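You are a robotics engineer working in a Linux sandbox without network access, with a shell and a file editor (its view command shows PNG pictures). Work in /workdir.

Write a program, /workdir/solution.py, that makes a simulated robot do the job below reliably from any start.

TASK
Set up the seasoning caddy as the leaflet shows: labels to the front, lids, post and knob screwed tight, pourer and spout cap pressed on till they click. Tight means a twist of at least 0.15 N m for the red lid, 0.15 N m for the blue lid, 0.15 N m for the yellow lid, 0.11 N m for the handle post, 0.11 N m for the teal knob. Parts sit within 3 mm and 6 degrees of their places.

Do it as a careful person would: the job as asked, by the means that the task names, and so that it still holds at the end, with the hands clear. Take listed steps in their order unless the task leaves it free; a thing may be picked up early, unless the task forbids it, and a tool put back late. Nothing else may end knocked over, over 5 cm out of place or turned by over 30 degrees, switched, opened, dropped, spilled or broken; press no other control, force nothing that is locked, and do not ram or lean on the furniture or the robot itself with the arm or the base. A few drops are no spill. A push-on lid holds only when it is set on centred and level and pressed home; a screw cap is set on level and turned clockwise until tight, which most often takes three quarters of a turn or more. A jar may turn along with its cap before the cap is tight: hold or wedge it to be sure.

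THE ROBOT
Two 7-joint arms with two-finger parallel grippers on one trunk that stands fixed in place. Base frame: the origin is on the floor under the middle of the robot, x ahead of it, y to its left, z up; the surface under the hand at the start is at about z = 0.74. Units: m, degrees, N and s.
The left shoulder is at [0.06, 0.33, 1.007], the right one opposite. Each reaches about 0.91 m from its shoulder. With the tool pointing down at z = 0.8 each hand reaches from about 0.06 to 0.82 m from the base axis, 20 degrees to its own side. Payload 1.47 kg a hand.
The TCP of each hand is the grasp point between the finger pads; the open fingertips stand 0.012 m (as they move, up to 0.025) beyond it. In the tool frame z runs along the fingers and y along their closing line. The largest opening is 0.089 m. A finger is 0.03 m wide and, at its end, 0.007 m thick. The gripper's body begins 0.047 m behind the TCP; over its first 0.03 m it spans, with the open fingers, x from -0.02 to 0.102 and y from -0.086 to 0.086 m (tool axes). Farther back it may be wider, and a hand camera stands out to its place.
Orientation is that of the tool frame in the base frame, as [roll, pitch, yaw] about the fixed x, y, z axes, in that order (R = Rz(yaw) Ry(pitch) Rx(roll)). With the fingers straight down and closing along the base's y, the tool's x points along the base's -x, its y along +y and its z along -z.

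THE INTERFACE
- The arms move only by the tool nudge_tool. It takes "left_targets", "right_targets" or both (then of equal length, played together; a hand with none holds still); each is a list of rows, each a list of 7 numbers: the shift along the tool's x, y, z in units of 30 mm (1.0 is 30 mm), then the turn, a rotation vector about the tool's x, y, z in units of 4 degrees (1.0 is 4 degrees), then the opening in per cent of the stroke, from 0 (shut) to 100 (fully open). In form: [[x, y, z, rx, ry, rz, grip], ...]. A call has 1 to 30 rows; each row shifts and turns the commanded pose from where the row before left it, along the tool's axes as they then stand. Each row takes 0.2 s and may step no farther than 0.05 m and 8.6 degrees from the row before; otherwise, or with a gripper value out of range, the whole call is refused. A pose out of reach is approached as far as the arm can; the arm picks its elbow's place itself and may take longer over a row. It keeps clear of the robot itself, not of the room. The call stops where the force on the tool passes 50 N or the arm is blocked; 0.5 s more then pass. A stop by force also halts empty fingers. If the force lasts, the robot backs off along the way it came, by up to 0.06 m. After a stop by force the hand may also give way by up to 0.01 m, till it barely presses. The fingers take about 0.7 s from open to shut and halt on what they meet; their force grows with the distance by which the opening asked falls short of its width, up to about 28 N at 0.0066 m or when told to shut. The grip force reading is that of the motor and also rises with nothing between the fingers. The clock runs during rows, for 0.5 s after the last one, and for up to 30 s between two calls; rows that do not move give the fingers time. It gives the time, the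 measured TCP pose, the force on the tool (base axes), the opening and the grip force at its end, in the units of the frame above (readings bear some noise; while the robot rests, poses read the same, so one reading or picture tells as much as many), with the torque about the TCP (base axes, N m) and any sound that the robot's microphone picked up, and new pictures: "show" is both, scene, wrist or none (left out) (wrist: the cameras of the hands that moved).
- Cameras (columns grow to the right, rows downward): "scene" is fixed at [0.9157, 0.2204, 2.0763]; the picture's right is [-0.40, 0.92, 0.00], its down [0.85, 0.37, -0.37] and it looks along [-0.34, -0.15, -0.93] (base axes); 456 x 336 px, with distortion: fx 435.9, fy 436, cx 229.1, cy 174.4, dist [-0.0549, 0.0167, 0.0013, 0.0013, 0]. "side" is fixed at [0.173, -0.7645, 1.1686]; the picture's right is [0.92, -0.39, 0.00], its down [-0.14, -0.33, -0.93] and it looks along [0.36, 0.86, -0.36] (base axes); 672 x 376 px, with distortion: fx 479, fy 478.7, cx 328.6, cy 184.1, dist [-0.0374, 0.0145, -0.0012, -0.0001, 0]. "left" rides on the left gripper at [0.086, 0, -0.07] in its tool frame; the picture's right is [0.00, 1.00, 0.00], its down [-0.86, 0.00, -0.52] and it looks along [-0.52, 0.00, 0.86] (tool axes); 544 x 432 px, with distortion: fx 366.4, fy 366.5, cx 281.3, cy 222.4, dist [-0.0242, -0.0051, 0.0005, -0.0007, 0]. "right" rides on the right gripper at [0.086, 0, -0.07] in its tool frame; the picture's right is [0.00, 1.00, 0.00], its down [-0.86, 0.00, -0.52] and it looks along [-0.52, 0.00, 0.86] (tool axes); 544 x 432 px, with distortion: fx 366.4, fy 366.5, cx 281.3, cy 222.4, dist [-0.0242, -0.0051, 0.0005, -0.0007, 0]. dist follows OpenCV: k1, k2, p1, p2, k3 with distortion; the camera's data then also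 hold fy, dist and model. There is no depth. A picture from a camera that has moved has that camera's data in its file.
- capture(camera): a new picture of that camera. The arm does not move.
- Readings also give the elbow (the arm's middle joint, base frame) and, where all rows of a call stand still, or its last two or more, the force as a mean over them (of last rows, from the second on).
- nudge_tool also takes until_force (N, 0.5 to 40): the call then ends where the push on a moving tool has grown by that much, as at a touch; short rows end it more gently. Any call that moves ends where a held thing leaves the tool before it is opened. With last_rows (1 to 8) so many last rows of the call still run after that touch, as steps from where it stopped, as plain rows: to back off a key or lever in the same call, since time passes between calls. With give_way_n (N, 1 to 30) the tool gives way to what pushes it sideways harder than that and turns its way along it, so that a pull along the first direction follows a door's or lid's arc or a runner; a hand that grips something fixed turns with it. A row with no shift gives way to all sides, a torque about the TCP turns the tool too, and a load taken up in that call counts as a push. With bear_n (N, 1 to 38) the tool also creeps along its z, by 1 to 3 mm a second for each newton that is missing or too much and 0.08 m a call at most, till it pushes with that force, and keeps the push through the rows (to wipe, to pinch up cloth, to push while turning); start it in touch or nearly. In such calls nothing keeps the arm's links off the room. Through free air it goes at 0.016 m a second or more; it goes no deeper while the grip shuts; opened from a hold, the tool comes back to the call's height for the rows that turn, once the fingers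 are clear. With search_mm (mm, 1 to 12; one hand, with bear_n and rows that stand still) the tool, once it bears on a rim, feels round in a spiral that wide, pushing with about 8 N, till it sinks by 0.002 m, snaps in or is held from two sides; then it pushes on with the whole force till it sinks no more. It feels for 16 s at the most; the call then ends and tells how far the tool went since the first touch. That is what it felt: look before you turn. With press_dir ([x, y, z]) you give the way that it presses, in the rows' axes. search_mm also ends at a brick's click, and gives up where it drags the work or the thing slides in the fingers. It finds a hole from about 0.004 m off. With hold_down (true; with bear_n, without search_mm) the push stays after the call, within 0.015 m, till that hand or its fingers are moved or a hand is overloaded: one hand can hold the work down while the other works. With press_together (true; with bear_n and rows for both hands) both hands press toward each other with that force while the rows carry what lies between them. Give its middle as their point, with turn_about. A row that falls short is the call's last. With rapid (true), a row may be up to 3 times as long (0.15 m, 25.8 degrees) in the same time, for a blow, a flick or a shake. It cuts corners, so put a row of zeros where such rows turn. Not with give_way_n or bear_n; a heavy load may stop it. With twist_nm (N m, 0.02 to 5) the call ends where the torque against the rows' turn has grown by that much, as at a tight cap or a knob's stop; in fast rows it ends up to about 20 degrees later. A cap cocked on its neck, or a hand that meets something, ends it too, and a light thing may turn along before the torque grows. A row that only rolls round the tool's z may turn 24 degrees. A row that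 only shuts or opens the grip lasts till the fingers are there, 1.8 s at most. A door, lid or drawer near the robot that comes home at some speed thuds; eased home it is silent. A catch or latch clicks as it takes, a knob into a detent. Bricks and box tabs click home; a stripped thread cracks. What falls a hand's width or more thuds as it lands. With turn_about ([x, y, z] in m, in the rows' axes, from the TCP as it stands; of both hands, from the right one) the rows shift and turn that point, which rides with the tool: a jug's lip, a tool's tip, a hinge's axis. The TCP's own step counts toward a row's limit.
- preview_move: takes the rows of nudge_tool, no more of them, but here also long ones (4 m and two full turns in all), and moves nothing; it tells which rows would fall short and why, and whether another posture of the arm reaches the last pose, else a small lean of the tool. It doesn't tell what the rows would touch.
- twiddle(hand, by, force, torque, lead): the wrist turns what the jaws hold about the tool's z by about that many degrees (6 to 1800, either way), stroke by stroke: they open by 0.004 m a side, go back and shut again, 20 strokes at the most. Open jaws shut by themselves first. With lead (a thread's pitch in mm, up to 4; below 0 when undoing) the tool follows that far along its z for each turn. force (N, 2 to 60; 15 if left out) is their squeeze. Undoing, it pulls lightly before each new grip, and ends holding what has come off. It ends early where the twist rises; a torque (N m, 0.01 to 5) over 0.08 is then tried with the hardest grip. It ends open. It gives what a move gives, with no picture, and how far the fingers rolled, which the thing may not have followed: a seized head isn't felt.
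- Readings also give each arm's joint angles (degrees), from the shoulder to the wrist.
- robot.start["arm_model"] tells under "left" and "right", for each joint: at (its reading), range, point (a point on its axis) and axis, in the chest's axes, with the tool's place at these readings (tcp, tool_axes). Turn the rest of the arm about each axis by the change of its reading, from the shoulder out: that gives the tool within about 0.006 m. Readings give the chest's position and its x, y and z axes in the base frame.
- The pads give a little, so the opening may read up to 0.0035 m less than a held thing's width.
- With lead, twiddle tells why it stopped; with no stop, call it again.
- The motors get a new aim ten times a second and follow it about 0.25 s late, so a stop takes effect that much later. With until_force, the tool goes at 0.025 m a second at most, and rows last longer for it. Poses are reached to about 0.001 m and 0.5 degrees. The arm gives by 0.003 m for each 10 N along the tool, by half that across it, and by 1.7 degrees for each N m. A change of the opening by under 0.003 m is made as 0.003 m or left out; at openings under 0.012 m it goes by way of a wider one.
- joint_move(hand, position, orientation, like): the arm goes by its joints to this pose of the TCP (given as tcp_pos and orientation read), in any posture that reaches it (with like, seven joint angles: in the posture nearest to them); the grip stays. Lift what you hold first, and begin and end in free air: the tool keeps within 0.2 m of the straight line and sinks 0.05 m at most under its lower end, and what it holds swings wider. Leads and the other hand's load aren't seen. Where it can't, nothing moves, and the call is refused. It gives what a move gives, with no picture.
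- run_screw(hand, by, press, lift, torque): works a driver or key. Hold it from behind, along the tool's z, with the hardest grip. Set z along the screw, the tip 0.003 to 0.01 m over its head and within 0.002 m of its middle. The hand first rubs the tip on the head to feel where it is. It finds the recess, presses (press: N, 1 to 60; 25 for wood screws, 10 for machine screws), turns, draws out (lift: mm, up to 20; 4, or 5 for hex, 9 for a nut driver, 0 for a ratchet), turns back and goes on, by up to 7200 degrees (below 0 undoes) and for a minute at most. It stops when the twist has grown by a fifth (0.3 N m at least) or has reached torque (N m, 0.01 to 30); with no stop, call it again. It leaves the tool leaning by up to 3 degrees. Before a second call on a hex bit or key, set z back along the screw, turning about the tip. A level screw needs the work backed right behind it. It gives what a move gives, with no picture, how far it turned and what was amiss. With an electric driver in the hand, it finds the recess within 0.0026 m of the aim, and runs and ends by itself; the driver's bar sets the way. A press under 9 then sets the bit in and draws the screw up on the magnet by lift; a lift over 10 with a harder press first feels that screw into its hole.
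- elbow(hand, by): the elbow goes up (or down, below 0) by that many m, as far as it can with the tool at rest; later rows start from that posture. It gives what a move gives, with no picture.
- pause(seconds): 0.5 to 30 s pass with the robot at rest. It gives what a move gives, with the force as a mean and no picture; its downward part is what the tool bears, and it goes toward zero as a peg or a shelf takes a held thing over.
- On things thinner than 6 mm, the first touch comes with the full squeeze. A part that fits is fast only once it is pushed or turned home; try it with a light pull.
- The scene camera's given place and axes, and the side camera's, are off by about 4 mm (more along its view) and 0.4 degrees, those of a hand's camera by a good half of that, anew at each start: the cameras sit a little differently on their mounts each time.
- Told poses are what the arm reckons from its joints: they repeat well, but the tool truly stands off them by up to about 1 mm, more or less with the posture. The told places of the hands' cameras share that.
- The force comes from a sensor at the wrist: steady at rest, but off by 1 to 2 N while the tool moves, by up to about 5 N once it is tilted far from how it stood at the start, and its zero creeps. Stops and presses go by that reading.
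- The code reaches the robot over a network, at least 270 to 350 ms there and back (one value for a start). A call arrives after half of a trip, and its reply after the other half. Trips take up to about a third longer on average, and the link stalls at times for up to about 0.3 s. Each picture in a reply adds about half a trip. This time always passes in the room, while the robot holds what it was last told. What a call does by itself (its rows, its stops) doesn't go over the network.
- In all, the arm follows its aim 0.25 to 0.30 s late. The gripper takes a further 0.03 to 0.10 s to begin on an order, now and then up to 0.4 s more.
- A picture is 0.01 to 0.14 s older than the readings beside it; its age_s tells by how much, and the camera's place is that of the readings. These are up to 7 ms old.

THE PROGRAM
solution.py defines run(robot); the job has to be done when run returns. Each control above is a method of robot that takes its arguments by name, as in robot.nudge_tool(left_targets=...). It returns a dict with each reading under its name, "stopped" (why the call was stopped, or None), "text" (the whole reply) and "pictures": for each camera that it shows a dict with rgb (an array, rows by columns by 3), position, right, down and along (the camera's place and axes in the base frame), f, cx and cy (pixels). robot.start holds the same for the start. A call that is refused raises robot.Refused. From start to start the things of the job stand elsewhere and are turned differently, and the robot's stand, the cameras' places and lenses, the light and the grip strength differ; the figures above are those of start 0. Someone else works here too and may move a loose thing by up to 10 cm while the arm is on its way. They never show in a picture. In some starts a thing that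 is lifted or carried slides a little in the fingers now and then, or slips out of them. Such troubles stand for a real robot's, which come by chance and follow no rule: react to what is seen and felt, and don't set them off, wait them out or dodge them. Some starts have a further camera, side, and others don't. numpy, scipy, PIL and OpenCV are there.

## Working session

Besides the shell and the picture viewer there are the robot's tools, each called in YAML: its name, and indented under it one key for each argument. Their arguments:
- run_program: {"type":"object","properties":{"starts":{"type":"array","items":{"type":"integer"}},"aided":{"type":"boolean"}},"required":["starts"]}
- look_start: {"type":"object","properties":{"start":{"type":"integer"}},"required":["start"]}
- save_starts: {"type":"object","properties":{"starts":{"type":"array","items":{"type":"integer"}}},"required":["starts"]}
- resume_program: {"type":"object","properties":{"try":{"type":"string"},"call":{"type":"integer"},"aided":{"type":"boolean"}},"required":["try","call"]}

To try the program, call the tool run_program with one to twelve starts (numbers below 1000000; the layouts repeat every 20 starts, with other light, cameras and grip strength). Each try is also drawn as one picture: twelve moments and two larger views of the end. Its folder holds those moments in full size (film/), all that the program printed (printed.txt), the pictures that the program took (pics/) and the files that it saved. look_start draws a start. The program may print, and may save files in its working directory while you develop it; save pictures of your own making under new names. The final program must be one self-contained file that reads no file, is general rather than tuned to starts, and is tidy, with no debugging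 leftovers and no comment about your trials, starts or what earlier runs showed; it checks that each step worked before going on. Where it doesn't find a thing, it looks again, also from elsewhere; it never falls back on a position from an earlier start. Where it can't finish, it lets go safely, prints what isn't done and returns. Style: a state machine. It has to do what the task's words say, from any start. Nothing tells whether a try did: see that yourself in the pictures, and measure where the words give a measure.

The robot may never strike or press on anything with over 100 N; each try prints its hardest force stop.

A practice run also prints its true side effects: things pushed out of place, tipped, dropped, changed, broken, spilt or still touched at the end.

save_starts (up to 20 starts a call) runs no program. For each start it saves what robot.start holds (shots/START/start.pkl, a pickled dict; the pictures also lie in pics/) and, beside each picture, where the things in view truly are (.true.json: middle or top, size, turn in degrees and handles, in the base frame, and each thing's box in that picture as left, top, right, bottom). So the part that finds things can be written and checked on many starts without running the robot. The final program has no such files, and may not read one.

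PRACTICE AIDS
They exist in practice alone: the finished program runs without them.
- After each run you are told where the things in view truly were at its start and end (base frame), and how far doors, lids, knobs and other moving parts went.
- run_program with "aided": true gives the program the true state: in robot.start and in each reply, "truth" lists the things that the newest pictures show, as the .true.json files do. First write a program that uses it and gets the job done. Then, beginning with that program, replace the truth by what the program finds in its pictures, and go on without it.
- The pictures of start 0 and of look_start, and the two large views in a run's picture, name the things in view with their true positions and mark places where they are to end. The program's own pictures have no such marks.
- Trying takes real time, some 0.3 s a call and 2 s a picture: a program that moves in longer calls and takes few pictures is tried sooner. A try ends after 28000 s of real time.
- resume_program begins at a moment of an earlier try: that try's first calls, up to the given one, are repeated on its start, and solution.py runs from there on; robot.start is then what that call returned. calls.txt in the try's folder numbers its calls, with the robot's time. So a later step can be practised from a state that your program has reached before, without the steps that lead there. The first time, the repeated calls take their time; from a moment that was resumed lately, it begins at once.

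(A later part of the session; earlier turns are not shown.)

```bash
cd /workdir; cat dev/p5_scene.py
```

```text
# The scores above which a thing counts as seen beyond doubt and as seen, and below which it counts as gone.
CLEAR, SURE, UNSURE = 0.55, 0.28, 0.2
# The contrast above which a label's bars are more than a reflection in the glass.
LABELLED = 0.19
# The gap between the table's edge and the wall, and the height of the block in which the spoon stands.
SKIRTING, SPOON_BLOCK = 0.011, 0.03


def sight(kind, T, views, others, free):
    """Fits a kind to the pictures near a pose. Gives the pose, and how well they bear it out, from 0 to 1."""
    shape = SHAPES[kind]
    T, support = fit(lambda at: outlines(shape, at, views, others), T, free)
    for view in views if kind == "sifter" else ():
        eye, ring = inward(T, view.eye), outward(T, SIFTER_HOLES)
        if np.linalg.norm(eye) < 0.25 and unit(eye)[2] > 0.6:
            centred, found = find_holes(T, view)
            if found < view.shows(ring, shape, T, others).sum() / 2 - 0.5:
                return T, 0.0
            if found > 2.2:
                T, support = centred, 1.0
    return T, math.sqrt(support * agreement(shape, T, views, others)[0])


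def find_holes(T, view):
    """Centres a sifter on the dark holes that a view shows in its top. Gives its pose and about how many they are."""
    cell, steps = 0.0004, np.arange(-50, 51)
    points = outward(T, np.stack(np.broadcast_arrays(cell * steps[:, None], cell * steps, SIFTER_HOLES[0, 2]), -1))
    shade = np.log(sample(view.image, view.project(points)).mean(axis=-1) + 8)
    spots = cv2.blur(np.minimum(cv2.morphologyEx(shade, cv2.MORPH_BLACKHAT, np.ones((15, 15))), 1), (5, 5))
    rings = np.rint(SIFTER_HOLES @ turn(UP, np.arange(0.0, 45.0, 3.0)) / cell).astype(int)
    counts = np.max([sum(spots[32 + i:69 + i, 32 + j:69 + j] for i, j, _ in ring) for ring in rings], axis=0)
    best = np.unravel_index(counts.argmax(), counts.shape)
    return T @ pose([*(np.array(best) - 18) * cell, 0]), counts.max()


def table_round(thing, views, others):
    """The share of the ground round a thing that looks like the table."""
    outline = outward(thing.pose, thing.shape.wire[::7]) * [1, 1, 0] + TABLE * UP
    away = unit((outline - thing.middle) * [1, 1, 0])
    return colour_map("table", np.vstack([outline + 0.015 * away, outline + 0.04 * away]), views, others).mean()


def sightings(kind, leans, views, others, low, high, count):
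    """The things of a kind that the pictures may show between two corners, each with a score."""
    turns = {**dict.fromkeys(POCKETS, (0, 30, 60)), "spoon": (0, 180)}.get(kind, (0,))
    for lean in leans:
        free = on_table(0.007, 3 if kind == "caddy" else 17 * (kind in PERIODS or lean % 180 > 0))
        for likely, T in likely_places(kind, resting(kind, lean), views, others, low, high, count):
            T, score = max((sight(kind, T @ standing([0, 0, 0], yaw), views, others, free)
                            for yaw in (turns if lean == 0 else (0,))), key=lambda found: found[1])
            thing = Thing(kind, T)
            score *= min(1, table_round(thing, views, others) / 0.3)
            if kind == "sifter" and lean == 0:
                score *= min(1, max([0] + [find_holes(T, view)[1] for view in views if view.shows(
                    outward(T, SIFTER_HOLES), thing.shape, T, others).sum() > 4]) / 3) ** 3
            if kind in CONTENTS and lean == 0:
                read_mouth(thing, views, others)
                score *= 1.1 * math.exp(-contents_misfit(thing, kind) / 30)
            yield (likely * score ** 2) ** (1 / 3), thing


def read_mouth(shaker, views, others):
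    """Notes what tint shows in a shaker's mouth."""
    points = outward(shaker.pose, 0.008 * heading(np.arange(0.0, 360.0, 30.0)) + 0.0858 * UP)
    for view in views:
        weight = view.shows(points, shaker.shape, shaker.pose, others) * unit(view.eye - points)[:, 2] ** 4
        shaker.mouth += np.r_[weight @ sample(view.tint, view.project(points)), weight.sum()]


def contents_misfit(shaker, kind):
    """How far a shaker is from being of this kind, by what shows in its mouth and by its label's colour."""
    label = shaker.label_hue @ unit(COLOURS[POCKETS[kind][1]][:2])
    return np.sum(((shaker.mouth[:3] / shaker.mouth[3] - CONTENTS[kind]) / [0.03, 0.03, 0.1]) ** 2) - 100 * label


def name_shakers(shakers, kinds):
    """Gives these shakers those of the kinds that suit them best, taken together."""
    names = min(itertools.permutations(kinds, len(shakers)), key=lambda order: sum(
        map(contents_misfit, shakers, order)))
    for shaker, kind in zip(shakers, names):
        shaker.kind, shaker.shape = kind, SHAPES[kind]


def side_of(bottle, number):
    """The middle of where a label would be on one of a bottle's sides, with y into the bottle."""
    return bottle.pose @ standing([0, 0, 0], 90 * number) @ pose([0, -0.0229, 0.043])


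def read_label(bottle, views, others):
    """Notes on which of a bottle's sides the two coloured bars of its label show, and in what hue."""
    across, up = np.meshgrid(np.linspace(-0.011, 0.011, 6), np.linspace(-0.016, 0.016, 17))
    kinds = CONTENTS if bottle.kind in CONTENTS else [bottle.kind]
    shades = np.array([[*unit(COLOURS[POCKETS[kind][1]][:2]), -0.4] for kind in kinds]).T
    for number, view in itertools.product(range(4), views):
        side = side_of(bottle, number)
        points = outward(side, np.stack([across, 0 * up, up], -1))
        facing = -unit(inward(side, view.eye))[1]
        if facing > 0.2 and view.shows(points.reshape(-1, 3), bottle.shape, bottle.pose, others).mean() > 0.95:
            tint = sample(view.tint, view.project(points)).mean(axis=1)
            rows = tint @ shades
            bars = np.max(np.minimum(rows[:5].max(axis=0), rows[-5:].max(axis=0)) - rows[5:-5].min(axis=0))
            if bars > max(LABELLED, bottle.bars.max()):
                bottle.label_hue = max(tint[:, :2], key=np.linalg.norm)
            bottle.bars[number] = max(bottle.bars[number], bars)
            bottle.sights[number] = max(bottle.sights[number], facing)


def label_sides(bottle):
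    """The numbers of the sides that may still bear the label, the likeliest first."""
    sides = sorted(range(4), key=lambda side: 0.3 * min(bottle.sights[side], 0.5) - bottle.bars[side])
    if bottle.bars[sides[0]] > max(LABELLED, 1.5 * bottle.bars[sides[1:]].max()):
        return sides[:1]
    return [side for side in sides if bottle.sights[side] < 0.43 or bottle.bars[side] > LABELLED] or sides


def sight_bowl(spoon, view):
    """Fits the D that a standing spoon's bowl shows from straight above. Gives its pose and the fit's support."""
    arc, middle = heading(np.linspace(12.0, 168.0, 15)), [0, -0.0057, 0.1]
    chord = np.linspace(-0.012, 0.012, 16)[:, None] * [1, 0, 0] + middle, np.tile([1.0, 0, 0], (16, 1))
    dome = arc * [0.0136, 0.0118, 0] + middle, unit(np.cross(UP, arc) * [13.6, 11.8, 0])
    T, support = max((fit(lambda at: [Outline(view, at, *chord), Outline(view, at, *dome)],
                          spoon.pose @ standing([0, 0, 0], yaw), on_table(0.006, 17)) for yaw in range(0, 360, 30)),
                     key=lambda found: found[1])
    return fit(lambda at: [Outline(view, at, *chord)], T, on_table(0.0004, 8))[0], support


def sight_slide(thing, edges, view, others):
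    """A held thing's pose, by where its imprinted edges show now. It has moved only if that is clearly so."""
    def outline_at(T):
        seen = view.shows(outward(T, edges[0]), thing.shape, T, others, 0.003)
        if not seen.any():
            return []
        outline = Outline(view, T, edges[0][seen], edges[1][seen])
        outline.length *= np.minimum(0.2 + 1.5 * np.abs(unit(outline.push)[:, 2]), 1)
        return [outline]

    axis = view.tool[:3, 1]
    slides = np.array([[*UP, 0, 0, 0], [*np.cross(axis, UP), 0, 0, 0],
                       [*np.cross(axis, (thing.pose - view.tool)[:3, 3]), *axis]])
    best, support = thing.pose, fit(outline_at, thing.pose, slides * np.array([[0.0003], [0.0003], [0.002]]))[1]
    for drops, free in (((-0.01, 0.003, 0.016, 0.029), (0.008, 0.0005, 0.005)), ((0.0,), (0.016, 0.008, 0.2))):
        T, better = max((fit(outline_at, raised(thing.pose, -drop), slides * np.array(free)[:, None])
                         for drop in drops), key=lambda found: found[1])
        if better > max(0.38, 1.2 * support + 0.05):
            best, support = T, better
    return best


def sight_swing(spoon, view, others):
    """The pose of a held spoon, which can swing about where it is gripped, by where its teal handle ends."""
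    T = spoon.pose
    toward = unit(inward(T, view.eye) * [1, 1, 0])
    heights, across = np.arange(0.05, -0.03, -0.0005)[:, None, None], np.linspace(-0.018, 0.018, 73)[:, None]
    points = outward(T, 0.0049 * toward + heights * UP + across * np.cross(UP, toward))
    teal = sample(view.tint, view.project(points))[..., 0] < -0.18
    end = np.argmax(teal.sum(axis=1) < 4)
    if end < 40 or not view.shows(points[end - 10:end + 5, 36], spoon.shape, T, others, 0.005).all():
        return T
    near, far = (points[rows][teal[rows]].mean(axis=0) for rows in (slice(0, 20), slice(end - 20, end - 5)))
    line = far + np.arange(0.0, 0.03, 0.0002)[:, None] * unit(far - near)
    falls = ndimage.gaussian_filter1d(sample(view.image, view.project(line)) @ [1, -1, 0], 6, order=1)
    first = np.argmax(falls > 0.55 * falls.max())
    ray = unit(line[first + falls[first:first + 15].argmax()] - view.eye)
    pivot, tip = outward(T, GRIPS[spoon.grip][1] / 1000 * UP), outward(T, 0.0049 * toward)
    along = ray @ (pivot - view.eye)
    depth = along + math.sqrt(max(along ** 2 + np.sum((tip - pivot) ** 2) - np.sum((view.eye - pivot) ** 2), 0))
    swing = Rotation.align_vectors([view.eye + depth * ray - pivot], [tip - pivot])[0].as_matrix()
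    return pose(pivot, swing) @ pose(-pivot) @ T


def is_end_for_end(thing, view):
    """Whether a thing's bore, which is darker than the rim round it, shows at the other end than was thought."""
    sees_top = inward(thing.pose, view.eye)[2] > 0
    ends = (thing.shape.high[2] * sees_top + np.linspace(-0.004, 0.004, 9))[:, None, None] * UP
    inside, outside, darkness = BORES[thing.kind]
    rings = (outward(thing.pose, radius * heading(np.arange(0.0, 360.0, 15.0)) + ends) for radius in (inside, outside))
    bore, rim = (sample(view.image, view.project(ring)).mean(axis=-1) + 2 for ring in rings)
    return np.any(np.median(bore, axis=1) < darkness * np.percentile(rim, 25, axis=1)) == sees_top


def first_step(places, tint, size, otherwise):
    """The first of these places, one for each row of a map, at which the tint changes all along the row."""
    change = ndimage.uniform_filter1d(tint[3:] - tint[:-3], 15, axis=1)
    steps = np.median(np.linalg.norm(change, axis=2), axis=1)
    first = np.argmax(steps > size)
    return places[first + steps[first:first + 5].argmax():][1:3].mean() if steps[first] > size else otherwise


class Scene:
    """What is known of the table: its front edge, the wall, the job's things and the relief of all else."""

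    CELL = 0.01
    AXES = np.arange(0.1, 0.95, CELL), np.arange(-0.65, 0.75, CELL), TABLE + np.arange(CELL / 2, 0.28, CELL)
    VOXELS = np.stack(np.meshgrid(*AXES, indexing="ij"), -1)

    def __init__(self):
        """Until it has been seen, the wall is taken to be near, and the table full of things as tall as the post."""
        self.front, self.wall = self.AXES[0][0], 0.485
        self.things, self.decoys, self.lost, self.doubts = [], [], [], []
        # The kinds of which one may have toppled.
        self.unsettled = set()
        self.fill(0.16)

    def fill(self, height):
        self.relief = np.full(self.VOXELS.shape[:2], round(height / self.CELL))
        self.carve([])

    def of(self, kind):
        return [thing for thing in self.things if thing.kind == kind]

    def without(self, *things):
        return [thing for thing in self.things + self.decoys if thing not in things]

    def leans(self, kind):
        """The leans at which a kind is to be expected. The cap may lie on its side from the outset."""
        return leans_of(kind)[:None if kind in self.unsettled else 1 + (kind == "cap")]

    def top_of(self, thing):
        """The uppermost of the things that are mounted on a thing's axis."""
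        return next((self.top_of(rider) for rider in self.things if rider.base is thing and thing.base), thing)

    def hides(self, eye, point, margin, *but):
        """Whether one of the things, but for these, comes within a margin of the line from an eye to a point."""
        return any(prism.hides(inward(thing.pose, eye), inward(thing.pose, point[None]), margin)[0]
                   for thing in self.without(*but) for prism in thing.shape.solids)

    def missing(self):
        wanted = collections.Counter(list(SHAPES) + ["sifter"] * (len(CONTENTS) - 1))
        return list((wanted - collections.Counter(thing.kind for thing in self.things)).elements())

    def move(self, thing, T):
        """Gives a thing a new pose, and takes along what is mounted on it."""
        for rider in self.things:
            if rider.base is thing:
                self.move(rider, T @ np.linalg.solve(thing.pose, rider.pose))
        thing.pose = T

    def lose(self, thing):
        """Notes that a thing isn't where it was. What fails to be it twice in one place is something else."""
        self.lost.append(thing)
        if thing.kind != "caddy":
            self.things.remove(thing)
            thing.base = None
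            known = any(other.kind == thing.kind and other.overlaps(thing) for other in self.doubts)
            (self.decoys if known else self.doubts).append(thing)

    def refit(self, thing, views, shift=0.006):
        """Corrects the place of a thing and of all on its axis, if the views bear it out. Gives their score."""
        degrees = 2 if thing.kind == "caddy" else 12 * (thing.kind in POCKETS or thing.lies)
        T, score = sight(thing.kind, thing.pose, views, self.without(thing), on_table(shift, degrees))
        if score < CLEAR and thing.base is None:
            far, far_score = sight(thing.kind, thing.pose, views, self.without(thing), on_table(0.016, 1.5 * degrees))
            T, score = (far, far_score) if far_score > score + 0.1 else (T, score)
        lowest = thing
        while lowest.base and lowest.base.base:
            lowest = lowest.base
        if score > SURE:
            self.move(lowest, T @ np.linalg.solve(thing.pose, lowest.pose))
        return score

    def reorient(self, thing, views, leans):
        """Finds the way in which a thing rests, by trying these leans against close views. Gives their score."""
        kind, spot, others = thing.kind, thing.middle * [1, 1, 0], self.without(thing)
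        guesses = [standing(spot, yaw) @ resting(kind, lean) for lean in leans
                   for yaw in range(0, 360 if lean % 180 else PERIODS.get(kind, 1), 30)]
        if thing.shape.radius > 0.04:
            guesses += [seen.pose for _, seen in sightings(
                kind, leans, views, others, spot[:2] - 0.08, spot[:2] + 0.08, 2)]
        found = [sight(kind, T, views, others, on_table(0.01, 17 * (kind in PERIODS or abs(T[2, 2]) < 0.5)))
                 for T in guesses]
        T, score = max(found, key=lambda sighting: sighting[1])
        if score > UNSURE:
            thing.pose = T
            thing.bars[:] = thing.sights[:] = 0
        return score

    def verify(self, views, held=None):
        """Brings the loose things that these views show up to date, and loses those that aren't there."""
        loose = [thing for thing in self.things if thing.base is None and thing is not held]
        for thing in loose:
            shown = agreement(thing.shape, thing.pose, views, self.without(thing))[1]
            score = self.refit(thing, views) if shown > 0.12 else SURE
            if score < UNSURE and shown > 0.2:
                self.lose(thing)
            elif score > SURE and thing.kind in POCKETS:
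                read_label(thing, views, self.without(thing))
                read_mouth(thing, views, self.without(thing))
        shakers = [thing for thing in loose if thing.kind in CONTENTS and thing in self.things]
        name_shakers(shakers, [thing.kind for thing in shakers])

    def measure_table(self, views):
        """Finds the table's front edge, and its left one, along which the wall stands."""
        xs, ys = np.arange(0.15, 0.75, 0.002), np.arange(-0.3, 0.7, 0.002)
        points = np.stack(np.broadcast_arrays(xs[:, None], ys, TABLE), -1)
        total, count = 0.0, 1e-6
        for view in views:
            at, seen = view.plainly_shows(points, [])
            total, count = total + seen[..., None] * view.tint[at], count + seen[..., None]
        top = total / count
        self.front = first_step(xs[xs < 0.45][::-1], top[xs < 0.45][::-1, ys < 0.4], 0.22, self.front)
        left = top[xs > self.front][:, ys > 0.38].swapaxes(0, 1)
        self.wall = first_step(ys[ys > 0.38], left, 0.09, self.wall - SKIRTING) + SKIRTING

    def carve(self, views):
        """Lowers the relief to where these views see the table, or one of the job's things, through it."""
        for view in views:
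            standing_there = np.arange(self.VOXELS.shape[2]) < self.relief[..., None]
            points = self.VOXELS[standing_there]
            at, inside = view.pixels(points)
            patches = ndimage.label(cv2.medianBlur(view.likeness("table"), 5) > 0.4)[0]
            table = (patches[at] > 0) & (np.bincount(patches.ravel())[patches[at]] > 0.03 * patches.size)
            depth = view.depths(self.things)[at]
            standing_there[standing_there] = ~(inside & np.where(
                np.isfinite(depth), np.linalg.norm(points - view.eye, axis=1) < depth, table))
            self.relief = np.cumprod(standing_there, axis=2).sum(axis=2)
        for thing in self.things:
            apart = thing.shape.distance(inward(thing.pose, self.VOXELS[:, :, 0]))
            self.relief[apart < 0.01] = 0
            if thing.kind == "spoon":
                self.relief[apart < 0.05] = np.minimum(self.relief[apart < 0.05], round(SPOON_BLOCK / self.CELL))
        height = self.relief * np.outer(self.AXES[0] > self.front + 0.01, self.AXES[1] < self.wall - 2 * SKIRTING)
        # Small patches are shadows. What else stands out is either low or leans back, as the leaflet does.
        patches = ndimage.label(height, np.ones((3, 3)))[0]
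        height[np.bincount(patches.ravel())[patches] < 14] = 0
        for i in range(1, len(height)):
            height[i] = np.minimum(height[i], np.maximum(height[i - 1] + 2, 7))
        empty = np.arange(self.VOXELS.shape[2] + 10) >= height[..., None]
        self.room = (ndimage.distance_transform_edt(empty) - 0.5) * self.CELL

    def relief_gap(self, points):
        cells = (points - self.VOXELS[0, 0, 0]) / self.CELL
        return ndimage.map_coordinates(self.room, np.moveaxis(cells, -1, 0), order=1, mode="nearest")

    def gap(self, shape, T, others, within, walled=True):
        """The distance from a placed shape to the relief, these things and the wall, or `within` if larger."""
        points = outward(T, shape.wire)
        gap = min(within, self.relief_gap(points).min(), self.wall - points[:, 1].max() if walled else within)
        for thing in others:
            gap = shape.gap(T, thing.shape, thing.pose, gap)
        return gap

    def find(self, views, low=(-1, -1), high=(1, 1)):
        """Looks for the missing things between two corners of the table."""
        low, high = np.maximum(low, [self.front - 0.01, -0.5]), np.minimum(high, [0.8, self.wall - 0.02])
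        missing, found = self.missing(), []
        shakers = [kind for kind in CONTENTS if kind in missing]
        for needed in (0.4, 0.36, 0.2):
            sought = ["caddy"] if "caddy" in missing and needed == 0.4 else missing
            spare = [kind for kind in shakers if kind in missing]
            pool = [sighting for kind in sorted(set(sought)) for sighting in sightings(
                kind, self.leans(kind), views, self.without(), low, high, sought.count(kind) + 2)]
            for score, thing in sorted(pool, key=lambda sighting: -sighting[0]):
                wanted = thing.kind if thing.kind in missing or thing.kind not in spare else next(
                    (kind for kind in spare if kind in missing), None)
                if score > needed and wanted in missing and not any(map(thing.overlaps, self.without())):
                    missing.remove(wanted)
                    thing.inspected &= wanted not in self.unsettled and score > SURE
                    found.append(thing)
                    self.things.append(thing)
        name_shakers([thing for thing in found if thing.kind in CONTENTS], shakers)

    def follow_caddy(self, caddy, views):
        """Looks for a caddy that has been moved, with all that is on it."""
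        others = [thing for thing in self.without(caddy) if thing.base is None]
        near = sightings("caddy", (0,), views, others, caddy.middle[:2] - 0.13, caddy.middle[:2] + 0.13, 3)
        score, seen = max(near, key=lambda sighting: sighting[0], default=(0, None))
        if score > UNSURE:
            self.move(caddy, seen.pose)
```

```bash
cd /workdir; cat dev/p6_plan.py dev/p8_steps.py
```

```text
HOMES = {"left": pose([0.3, 0.3, 1.08], pointing_down(0)), "right": pose([0.27, -0.45, 1.08], pointing_down(0))}
GRASP_PITCHES = (0, 10, -10, 20, -20, 30, -30, 45, -45, 60, -60, 90, -90, 135, -135)
WIDE, PLAY = 0.0888, 0.009

Stance = collections.namedtuple("Stance", "cost tool rise q")
Transfer = collections.namedtuple("Transfer", "cost hand opening pick goal")


def other_hand(hand):
    return HANDS[1 - HANDS.index(hand)]


def width_of(thing):
    return GRIPS[thing.grip][0] / 1000


def fingertips(opening):
    """How far the fingertips stand beyond the TCP."""
    return gripper(opening).high[2]


def turns_of(thing):
    """The directions about a thing's axis in which the camera may stand when a hand holds it."""
    return (90, 270) if thing.grip == "spoon" else range(0, 360, PERIODS.get(thing.grip, 30))


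def grasps(thing):
    """The tool poses, in a thing's frame, that hold it from above, each with a cost, the cheapest first."""
    width, height, depth = np.array(GRIPS[thing.grip]) / 1000
    found, corner = [], 0.014 if thing.grip == "handle" else 0.011
    for pitch, aside in itertools.product(GRASP_PITCHES, (0, corner, -corner)):
        lean = math.radians(abs(pitch))
        past = max(depth * math.cos(lean) - 0.01 * math.sin(lean), 0.0045) if pitch else depth
        pad = pose([-aside, 0, past - fingertips(width)])
        cost = 0.7 * bool(pitch) + abs(pitch) / 12 + 200 * abs(aside)
        found.append((cost, pose(height * UP, pointing_down(0, pitch)) @ pad))
    return sorted(found, key=lambda grasp: grasp[0])


def level_jawed(tools):
    return [tool for tool in tools if abs(tool[2, 1]) < 0.2]


def between(start, end, step, degrees=8.0):
    """Poses along the straight way from one to another, the last included."""
    shift, twist = end[:3, 3] - start[:3, 3], rotvec(end[:3, :3] @ start[:3, :3].T)
    count = max(1, math.ceil(np.linalg.norm(shift) / step), math.ceil(np.degrees(np.linalg.norm(twist)) / degrees))
    return [twisted(start, np.r_[shift, twist] * (i + 1) / count) for i in range(count)]


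class Planner:
    """Finds grasps, postures and ways that keep an arm clear of all that the scene holds."""

    def __init__(self, body, scene):
        self.body, self.arms, self.scene = body, body.arms, scene
        # Hands and tool poses that the robot has failed to reach.
        self.barred = []

    def arm_gaps(self, hand, q):
        """For each posture, how near the arm's links come to the wall, the relief, the things or the other arm."""
        other, radii = other_hand(hand), Arm.BALLS[:, 4]
        balls = self.arms[hand].balls(q)
        gaps = np.minimum(self.scene.wall - balls[..., 1], self.scene.relief_gap(balls))
        if (balls[..., 2] - radii).min() < TABLE + 0.22:
            gaps = np.min([gaps, balls[..., 2] - TABLE] + [
                thing.shape.distance(inward(thing.pose, balls)) for thing in self.scene.things], axis=0)
        idle = self.arms[other].balls(self.body.homes[other][None])[0]
        apart = (np.linalg.norm(balls[:, :, None] - idle, axis=-1) - radii - 0.03).min(axis=2)
        return (np.minimum(gaps, apart) - radii).min(axis=1)

    def hand_gap(self, hand, tool, opening, others, within):
        shape = gripper(opening)
        points = outward(tool, shape.wire)
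        pillar = min(np.linalg.norm((points - arm.shoulder)[:, :2], axis=1).min() - (0.085 if name == hand else 0.13)
                     for name, arm in self.arms.items())
        idle = np.linalg.norm(inward(HOMES[other_hand(hand)], points) - [0.02, 0, -0.1], axis=1).min() - 0.17
        table = 3 * (points[:, 2].min() - TABLE)
        return self.scene.gap(shape, tool, others, min(within, pillar, idle, table))

    def glides(self, hand, q, corners):
        """The postures in which the arm follows straight ways through these tool poses, or None if it can't."""
        arm = self.arms[hand]
        poses = [T for ends in zip([arm.tool_at(q)] + corners, corners) for T in between(*ends, 0.02)]
        way = arm.follow(q, poses)
        if way is None or arm.room(way).min() < min(4, arm.room(q).min() - 0.5):
            return None
        gaps, bent = self.arm_gaps(hand, np.vstack([q, way])), way[:, 3].min() > min(34, q[3] - 0.5)
        return way if bent and gaps.min() > min(0.008, gaps[0] - 0.002) else None

    def stance(self, hand, tool, opening, others, rises=(0.0,)):
        """The best way for an arm to take this tool pose and to hover over it by one of the rises, or None."""
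        arm = self.arms[hand]
        across = -tool[1, 3] * np.sign(arm.shoulder[1])
        if tool[2, 2] > -0.4 or across > 0.4 or np.linalg.norm(tool[:3, 3] - arm.shoulder) > 0.9:
            return None
        q, lean = arm.postures(tool[:3, 3], tool[:3, :3])
        gap = self.hand_gap(hand, tool, opening, others, 0.015) if len(q) else 0
        if gap < 0.0025:
            return None
        gaps = self.arm_gaps(hand, q)
        costs = ((lean / 40) ** 2 + np.sum(np.maximum(1 - arm.room(q) / 25, 0) ** 2, axis=1) * 3
                 + np.maximum(1 - gaps / 0.06, 0) ** 2 * 4 + np.maximum(60 - q[:, 3], 0) / 15
                 + np.maximum(q[:, 3] - 173, 0)
                 + np.clip(1 - q[:, 5] / 25, 0, 1.5) * 3 + (np.abs(q[:, [0, 2, 4]]) / 200).sum(axis=1)
                 + (1 - gap / 0.015) ** 2 * 3 + 8 * max(across, 0) + 1e3 * (gaps < 0.01)
                 + 8 * sum(name == hand and np.abs(T - tool).max() < 0.15 for name, T in self.barred))
        best = costs.argmin()
        for number, rise in enumerate(rises if costs[best] < 1e3 else ()):
            way = self.glides(hand, q[best], [raised(tool, rise)])
            if way is not None and all(self.hand_gap(hand, T, opening, others, 0.003) > 0.002
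                                       for T in between(tool, raised(tool, rise), 0.03)):
                return Stance(costs[best] + number, tool, rise, way[-1])
        return None

    def stances(self, hand, tools, opening, others, rises=(0.0,)):
        """Those of the tool poses that an arm can take, the best first."""
        now = self.body.joints(hand)
        found = filter(None, (self.stance(hand, tool, opening, others, rises) for tool in tools))
        return sorted(found, key=lambda stance: stance.cost + np.abs(stance.q - now).max() / 600)

    def is_clear(self, hand, way, opening, load, margin, swung):
        """Whether the hand and its load keep a margin through these postures. Swung ones also count the wall."""
        others = self.scene.without(load and load[0])
        for q in way:
            tool = self.arms[hand].tool_at(q)
            if self.hand_gap(hand, tool, opening, others, margin) < margin:
                return False
            if load and self.scene.gap(load[0].shape, tool @ load[1], others, margin, swung) < margin:
                return False
        return True

    def escapes(self, hand, q, level, opening, load):
        """Straight ways from a posture up to a level: their cost, their corners and the posture at the end."""
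        tool = self.arms[hand].tool_at(q)
        rise = max(level - tool[2, 3], 0)
        back = unit(([0.42, 0.3 * self.arms[hand].shoulder[1], 0] - tool[:3, 3]) * [1, 1, 0])
        found = []
        for cost, upright, away in ((0, 1, 0), (1, 1, 0.12), (2, 0.4, 0.12), (3, 0, 0.12)):
            corners = [raised(tool, upright * rise), pose(tool[:3, 3] + rise * UP + away * back, tool[:3, :3])]
            way = self.glides(hand, q, corners)
            if way is not None and (not away or self.is_clear(hand, way[1:], opening, load, 0.002, False)):
                found.append((cost, corners, way[-1]))
        return found

    def swing(self, hand, start, end, opening, load):
        """The postures at which to halt on a move by the joints, or None if that move isn't clear."""
        way = np.linspace(start, end, 2 + int(np.max(np.abs(end - start) / [2, 2, 2, 2, 4, 4, 8])))
        gaps = self.arm_gaps(hand, way)
        order = np.argsort(np.arange(len(way)) * 0.618 % 1)
        if gaps.min() < min(0.02, gaps[[0, -1]].min() - 0.003) or not self.is_clear(
                hand, way[order], opening, load, 0.02, True):
            return None
        points, halts, first = self.arms[hand].forward(way)[0], [], 0
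        for last in range(2, len(way)):
            part = points[first:last + 1]
            if np.linalg.norm(part - np.linspace(part[0], part[-1], len(part)), axis=1).max() > 0.1 or (
                    part[:, 2].min() < part[[0, -1], 2].min() - 0.025):
                first = last - 1
                halts.append(way[first])
        return halts + [end]

    def route(self, hand, start, end, opening, load=None):
        """A way between two postures: corners to rise through, postures to swing through, corners to sink through.

        A load is the thing held, with its pose in the tool's frame; it is carried low."""
        heights = self.arms[hand].forward(np.array([start, end]))[0][:, 2]
        lowest = heights.max() if load else TABLE + 0.23
        for level in lowest + np.array([0, 0.025, 0.05, 0.08, 0.12, 0.17, 0.24, -0.03, -0.06]):
            pairs = itertools.product(*(self.escapes(hand, q, level, opening, load) for q in (start, end)))
            for (_, up, first), (_, down, last) in sorted(pairs, key=lambda pair: pair[0][0] + pair[1][0]):
                halts = self.swing(hand, first, last, opening, load)
                if halts:
                    return up, halts, [down[0], self.arms[hand].tool_at(end)]
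        return None

    def way_out(self, hand, opening):
        """The tool pose, a short straight way off, at which a hemmed-in arm has the most room, or None."""
        q, tool, found = self.body.joints(hand), self.body.tool(hand), []
        least = self.hand_gap(hand, tool, opening, self.scene.without(), 0.005) - 0.002
        for way in unit([way for way in itertools.product((-1, 0, 1), repeat=3) if any(way)]):
            poses = between(tool, pose(tool[:3, 3] + 0.08 * way, tool[:3, :3]), 0.01)
            postures = self.glides(hand, q, poses[-1:])
            gaps = [self.hand_gap(hand, T, opening, self.scene.without(), 0.1) for T in poses]
            if postures is not None and min(gaps) > least:
                found.append((gaps[-1] + min(0.1, self.arm_gaps(hand, postures[-1:])[0]), poses[-1]))
        return max(found, key=lambda entry: entry[0], default=(0, None))[1]

    def lookouts(self, hands, target, eyes):
        """Hands and stances, the best first, whose camera sees a point from one of these places."""
        found = []
        for hand, eye in itertools.product(hands, eyes):
            tools = [aimed(eye, target, yaw) for yaw in range(0, 360, 45)]
            found += [(stance.cost + 4 * (1 + stance.tool[2, 2]) + self.body.is_home(hand), hand, stance)
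                      for stance in self.stances(hand, tools, WIDE, self.scene.without())]
        return [entry[1:] for entry in sorted(found, key=lambda entry: entry[0])]

    def picks(self, hand, thing, grasp, turns):
        """The openings and stances, the best first, in which a hand can take a thing with this grasp."""
        top = outward(thing.pose, thing.shape.wire)[:, 2].max()
        tools = level_jawed(thing.pose @ standing([0, 0, 0], yaw) @ grasp for yaw in turns)
        for play in (2 * PLAY, PLAY) if tools else ():
            opening = width_of(thing) + play
            over = top - outward(tools[0], gripper(opening).wire)[:, 2].min()
            stances = self.stances(hand, tools, opening, self.scene.without(thing), (over + 0.03, over + 0.012))
            if stances:
                return [(opening, stance._replace(cost=stance.cost + 1.5 * (play == PLAY))) for stance in stances]
        return []

    def places(self, hand, thing, hold, goal, sunk):
        """The stances, the best first, that set a held thing at its goal, into which it sinks that far.

        If need be, the spoon goes in leaning a little, or the wrong way round, to be taken anew from there."""
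        ways = [[standing([0, 0, 0], yaw) for yaw in ((0,) if thing.kind in PERIODS else turns_of(thing))]]
        if thing.kind == "spoon" and sunk:
            ways += [[pose(R=turn([1, 0, 0], 2.5))], [standing([0, 0, 0], yaw) for yaw in range(30, 360, 30)]]
        stances = []
        for turns in ways:
            tools = level_jawed(goal @ turned @ np.linalg.inv(hold) for turned in turns)
            stances = stances or [stance._replace(cost=stance.cost + 3 * (turns is not ways[0])) for stance in
                                  self.stances(hand, tools, width_of(thing) + PLAY, self.scene.without(thing),
                                               (sunk + 0.03, sunk + 0.018, sunk + 0.008))]
        blind = [self.scene.hides(outward(raised(stance.tool, stance.rise), CAMERA_PLACE), goal[:3, 3] + (
            sunk + 0.02) * UP, 0.0, thing) for stance in stances]
        return sorted((stance._replace(cost=stance.cost + 4 * is_blind) for stance, is_blind in zip(stances, blind)),
                      key=lambda stance: stance.cost // 0.5)

    def transfer(self, thing, goal, sunk, coaxial):
        """The best way to take a thing and set it at its goal in one go, or None."""
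        best = None
        groups = [[yaw] for yaw in turns_of(thing)] if thing.kind in PERIODS else [turns_of(thing)]
        for (cost, grasp), hand, turns in itertools.product(grasps(thing)[:1 if coaxial else None], HANDS, groups):
            if best and best.cost < cost + 1:
                break
            for opening, pick in self.picks(hand, thing, grasp, turns)[:1]:
                hold = np.linalg.solve(pick.tool, thing.pose)
                for place in self.places(hand, thing, hold, goal, sunk)[:1]:
                    total = cost + pick.cost + place.cost
                    if (best is None or total < best.cost) and self.route(
                            hand, pick.q, place.q, width_of(thing), (thing, hold)):
                        best = Transfer(total, hand, opening, pick, goal)
        return best

    def free_spots(self, thing):
        """Places on the table with much room round them, near its middle, the best first."""
        scene, points = self.scene, Scene.VOXELS[::2, ::2, 1].reshape(-1, 3)
        room = np.min([scene.relief_gap(points), points[:, 0] - scene.front, scene.wall - points[:, 1] - 0.05] + [
            other.shape.distance(inward(other.pose, points)) for other in scene.without(thing)], axis=0)
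        costs = np.linalg.norm((points[:, :2] - [0.42, 0]) * [1.5, 1], axis=1) - 5 * np.minimum(room, 0.08)
        costs[room < 0.045] = 1
        spots = []
        while len(spots) < 6 and costs.min() < 0.5:
            spots.append(points[costs.argmin()] * [1, 1, 0])
            costs[np.linalg.norm(points[:, :2] - spots[-1][:2], axis=1) < 0.07] = 1
        return spots

    def rests(self, thing, yaw):
        """Poses on free spots in which a thing may be set down: upright or, if it isn't upright now, lying."""
        kind, spots = thing.kind, self.free_spots(thing)
        upright = [(0, by) for by in ((0, 45, 90, 135) if kind in PERIODS else (0,)) if kind != "spoon"]
        lying = [(90, by) for by in range(0, 360, 45) if kind == "spoon" or tilt_of(thing.pose) > 45]
        for ways in (upright, lying):
            for spot, (lean, by) in itertools.product(spots, ways):
                T = standing(spot, yaw + by) @ resting(kind, lean)
                if self.scene.gap(thing.shape, T, self.scene.without(thing), 0.01) == 0.01:
                    yield T

    def relay(self, thing, goal, sunk, coaxial):
        """A way to set a thing down on a free spot from which it can go to its goal in one go, or None.

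        For a thing that is upside down, any way to turn it over by stages will do."""
        stood = thing.pose
        for there in self.rests(thing, yaw_of(goal)):
            found = self.transfer(thing, there, 0.0, False)
            thing.pose = there
            onward = found and (tilt_of(stood) > 135 or self.transfer(thing, goal, sunk, coaxial))
            thing.pose = stood
            if onward:
                return found
        return None


class Step:
    """One part's place in the leaflet, under that number. Lengths are given in mm.

    `place` is where it ends on its base; it sinks `sunk` into that, and comes to `rest` that far above its
    place before it is screwed (at that `pitch`, to that `torque` in N m) or pressed on."""

    def __init__(self, number, kind, base, place, sunk, rest=0.0, pitch=None, torque=None, pressed=False):
        self.number, self.kind, self.base = number, kind, base
        self.pitch, self.torque, self.pressed = pitch, torque, pressed
        self.place, self.sunk, self.rest = pose(np.array(place) / 1000), sunk / 1000, rest / 1000
        self.depth = self.sunk - self.rest
        self.name = f"{kind} on the {base}"
        self.tries = 0


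def leaflet():
    return [*(Step(2, kind, "caddy", (x, 0, 10), 20) for kind, (x, _) in POCKETS.items()),
            *(Step(3, "sifter", shaker, (0, 0, 78), 8, 2.7) for shaker in CONTENTS),
            *(Step(4, POCKETS[shaker][1] + " lid", shaker, (0, 0, 75), 20, 4.5, 4.0, 0.36) for shaker in CONTENTS),
            Step(5, "pourer", "cruet", (0, 0, 100), 12, 1, pressed=True),
            Step(6, "cap", "pourer", (0, 0, 24), 14, 2, pressed=True),
            Step(7, "post", "caddy", (0, 20, 30), 14, 6, 1.25, 0.3),
            Step(8, "knob", "post", (0, 0, 130), 12, 9, 1.25, 0.3),
            Step(9, "spoon", "caddy", (0, -34, 30), 28)]
```

```bash
cd /workdir; cat dev/p7_body.py
```

```text
class Trouble(Exception):
    """A move didn't go as it should."""


class Refusal(Trouble):
    """The robot would not make a move."""


class Shortfall(Trouble):
    """A hand didn't get as far as it was told to."""


class Body:
    """The robot's two arms: their latest readings, and the simple things that they do."""

    def __init__(self, robot):
        self.robot, self.state = robot, robot.start
        self.arms = {hand: Arm(robot.start, hand) for hand in HANDS}
        self.grips = {hand: 100 * min(1.0, self.opening(hand) / WIDE) for hand in HANDS}
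        self.cameras = {hand: Camera(robot.start["pictures"][hand], self.tool(hand)) for hand in HANDS}
        self.homes = {hand: self.home_joints(hand) for hand in HANDS}
        self.heard = ""

    def home_joints(self, hand):
        q, lean = self.arms[hand].postures(HOMES[hand][:3, 3], HOMES[hand][:3, :3])
        return q[np.argmin(np.abs(lean) + np.abs(q[:, [0, 2, 4]]).sum(axis=1) / 10)]

    def tool(self, hand):
        R = Rotation.from_euler("xyz", self.state[f"{hand}_orientation"], degrees=True).as_matrix()
        return pose(self.state[f"{hand}_tcp_pos"], R)

    def joints(self, hand):
        return np.array(self.state[f"{hand}_joint angles"], float)

    def is_home(self, hand):
        return np.abs(self.tool(hand) - HOMES[hand]).max() < 0.03

    def opening(self, hand):
        return self.state[f"{hand}_opening"]

    def force(self, hand):
        return np.array(self.state[f"{hand}_ft_force"])

    def twist(self, hand):
        return self.state[f"{hand}_moment"][2]

    def call(self, control, **arguments):
        """Gives why the call was stopped, or an empty text."""
        try:
            self.state = getattr(self.robot, control)(**arguments)
        except self.robot.Refused as refusal:
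            raise Refusal(f"{control} was refused: {refusal}") from refusal
        self.heard += "".join(line for line in self.state["text"].splitlines() if line.startswith("heard"))
        return self.state["stopped"] or ""

    def nudge(self, hand, moves, **options):
        """Plays rows of shifts (m) and turns (radians) along the tool's axes. Gives why they were stopped."""
        rows = [[*(move[:3] / 0.03).tolist(), *(np.degrees(move[3:]) / 4).tolist(), self.grips[hand]] for move in moves]
        for first in range(0, len(rows), 30):
            stopped = self.call("nudge_tool", **{f"{hand}_targets": rows[first:first + 30]}, **options)
            if stopped:
                return stopped
        return ""

    def hold_still(self, hand, rows, **options):
        return self.nudge(hand, np.zeros((rows, 6)), **options)

    def follow(self, hand, poses, **options):
        steps = [np.linalg.solve(a, b) for a, b in zip([self.tool(hand)] + poses, poses)]
        return self.nudge(hand, [np.r_[T[:3, 3], rotvec(T[:3, :3])] for T in steps], **options)

    def glide(self, hand, corners, step=0.02):
        """Goes straight through these tool poses, halting briefly at each, and makes up for a miss at the end."""
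        for _ in range(3):
            poses, last = [], self.tool(hand)
            for corner in corners:
                if np.abs(corner - last).max() > 2e-4:
                    poses, last = poses + between(last, corner, step) + [corner], corner
            stopped, corners = self.follow(hand, poses), corners[-1:]
            miss = np.linalg.norm((self.tool(hand) - last)[:3, 3])
            if stopped or miss < 0.0012:
                break
        if stopped:
            raise Trouble(stopped)
        if miss > 0.005:
            raise Shortfall("the hand fell short of its aim")

    def swing(self, hand, q):
        """Goes to a posture by the joints, and tells whether the robot found a way."""
        tool = self.arms[hand].tool_at(q)
        angles = Rotation.from_matrix(tool[:3, :3]).as_euler("xyz", degrees=True)
        try:
            stopped = self.call("joint_move", hand=hand, position=tool[:3, 3].tolist(), orientation=angles.tolist(),
                                like=q.tolist())
        except Refusal:
            return False
        if stopped:
            raise Trouble(stopped)
        return True

    def lower(self, hand, depth, gently_from=0.0, force=4.0):
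        """Goes straight down by `depth`, slowly from some depth on, and tells whether a touch ended it."""
        start = self.tool(hand)
        slow, end = raised(start, -np.clip(gently_from, 0, depth)), raised(start, -depth)
        stopped = self.follow(hand, between(start, slow, 0.005) + between(slow, end, 0.002), until_force=force)
        if stopped and "as much as was asked" not in stopped:
            raise Trouble(stopped)
        return bool(stopped)

    def ease_in(self, hand, depth):
        """Bears down lightly, giving way to the sides, for as long as the hand sinks, by `depth` at most."""
        floor = self.tool(hand)[2, 3] - depth + 0.0015
        for _ in range(3):
            before = self.tool(hand)
            if before[2, 3] > floor:
                self.hold_still(hand, 5, bear_n=7, give_way_n=2, press_dir=(-before[2, :3]).tolist())
            if (before - self.tool(hand))[2, 3] < 0.001:
                break

    def feel_round(self, hand):
        """Feels in a spiral for the way down into a seat."""
        self.hold_still(hand, 3, bear_n=10, search_mm=5, press_dir=(-self.tool(hand)[2, :3]).tolist())

    def twiddle(self, hand, degrees, pitch):
        """Turns what is between the fingers by strokes. Gives whether a rising twist ended it, and how far it went."""
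        stopped = self.call("twiddle", hand=hand, by=degrees, force=28, torque=0.25, lead=math.copysign(pitch, degrees))
        self.grips[hand] = 100 * min(1.0, self.opening(hand) / WIDE)
        return "twist" in stopped, abs(self.state["fingers rolled"])

    def set_opening(self, hand, opening):
        grip = 100 * min(1.0, opening / WIDE)
        if abs(grip - self.grips[hand]) > 0.5 or abs(opening - self.opening(hand)) > 0.003:
            self.grips[hand] = grip
            self.hold_still(hand, 1)

    def look(self, hand):
        self.hold_still(hand, 1, show="wrist")
        return View(self.state["pictures"][hand], self.tool(hand), self.opening(hand), self.cameras[hand])


class Pilot:
    """Takes one arm at a time, with what its hand holds, along the planner's ways."""

    # Where each camera looks on a tour of the table: x, y, and the hand's yaw and pitch.
    TOURS = {"right": ((0.35, -0.18, 0, 8), (0.62, -0.18, 0, 20), (0.48, -0.22, 90, 15), (0.48, -0.05, -80, 5),
                       (0.26, -0.4, 0, 0)),
             "left": ((0.48, 0.1, -80, 15), (0.5, 0.4, -90, -5), (0.62, 0.27, 0, 20), (0.35, 0.25, 0, 8),
                      (0.45, 0.24, 20, -8), (0.48, 0.33, 80, 25))}

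    def __init__(self, body, planner):
        self.body, self.planner = body, planner
        self.loads = dict.fromkeys(HANDS)

    def free_hands(self):
        return [hand for hand in HANDS if not self.loads[hand]]

    def rise(self, hand, by):
        """Goes straight up by that much, or by as much of it as the arm can."""
        for share in (1, 0.7, 0.45, 0.2):
            top = raised(self.body.tool(hand), share * by)
            if self.planner.glides(hand, self.body.joints(hand), [top]) is not None:
                with contextlib.suppress(Shortfall):
                    self.body.glide(hand, [top])
                return

    def set_out(self, hand, q, opening=None):
        """Goes to the top of the way to a posture. Gives the corners down from there, or None if there is no way."""
        body, load = self.body, self.loads[hand]
        route = self.planner.route(hand, body.joints(hand), q, opening or body.opening(hand), load)
        if not route:
            return None
        if q is not body.homes[hand]:
            self.park(other_hand(hand))
        up, halts, down = route
        body.glide(hand, up)
        if opening:
            body.set_opening(hand, opening)
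        return down if all(body.swing(hand, halt) or self.creep(hand, halt) for halt in halts) else None

    def creep(self, hand, q):
        """Goes to a posture in short stretches, by the joints or else along the tool's way. Tells if it got there."""
        body, start = self.body, self.body.joints(hand)
        for halt in np.linspace(start, q, 3 + int(np.abs(q - start).max() / 40))[1:]:
            if not body.swing(hand, halt):
                tool = body.arms[hand].tool_at(halt)
                if self.planner.glides(hand, body.joints(hand), [tool]) is None:
                    return False
                body.glide(hand, [tool])
        return True

    def travel(self, hand, q, opening=None):
        """Goes to a posture, and tells whether there was a way."""
        try:
            down = self.set_out(hand, q, opening)
            if down:
                self.body.glide(hand, down)
        except Shortfall:
            self.planner.barred.append((hand, self.body.arms[hand].tool_at(q)))
            down = None
        if self.loads[hand]:
            thing, hold = self.loads[hand]
            thing.pose = self.body.tool(hand) @ hold
        return bool(down)

    def park(self, hand):
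        """Takes an arm home, if need be after getting it out of a tight place."""
        for _ in range(4):
            if self.body.is_home(hand) or self.travel(hand, self.body.homes[hand]):
                return
            tool = self.planner.way_out(hand, self.body.opening(hand))
            if tool is not None:
                self.body.follow(hand, between(self.body.tool(hand), tool, 0.01))
        raise Trouble(f"the {hand} arm has no clear way back")

    def peek(self, target, eyes):
        """A list with a view of a point from one of these places, empty if no camera gets there."""
        for hand, stance in self.planner.lookouts(self.free_hands(), target, eyes)[:4]:
            if self.travel(hand, stance.q, WIDE):
                return [self.body.look(hand)]
        return []

    def overlook(self, point):
        """Views of the table round a point, from three sides."""
        target = point * [1, 1, 0] + TABLE * UP
        return [view for yaw in (180, 300, 60) for view in self.peek(
            target, [target + 0.35 * unit(UP + 0.3 * heading(yaw + by)) for by in (0, -45, 45)])]

    def tour(self, hand, shift=(0, 0)):
        """Views of a hand's side of the table."""
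        views = []
        for x, y, yaw, pitch in self.TOURS[hand]:
            R = pointing_down(yaw, pitch)
            tool = pose([x + shift[0], y + shift[1], TABLE] - R @ (0.42 * unit([-0.364, 0, 1]) + CAMERA_PLACE), R)
            stance = self.planner.stance(hand, tool, WIDE, self.planner.scene.without())
            if stance and self.travel(hand, stance.q, WIDE):
                views.append(self.body.look(hand))
        return views
```

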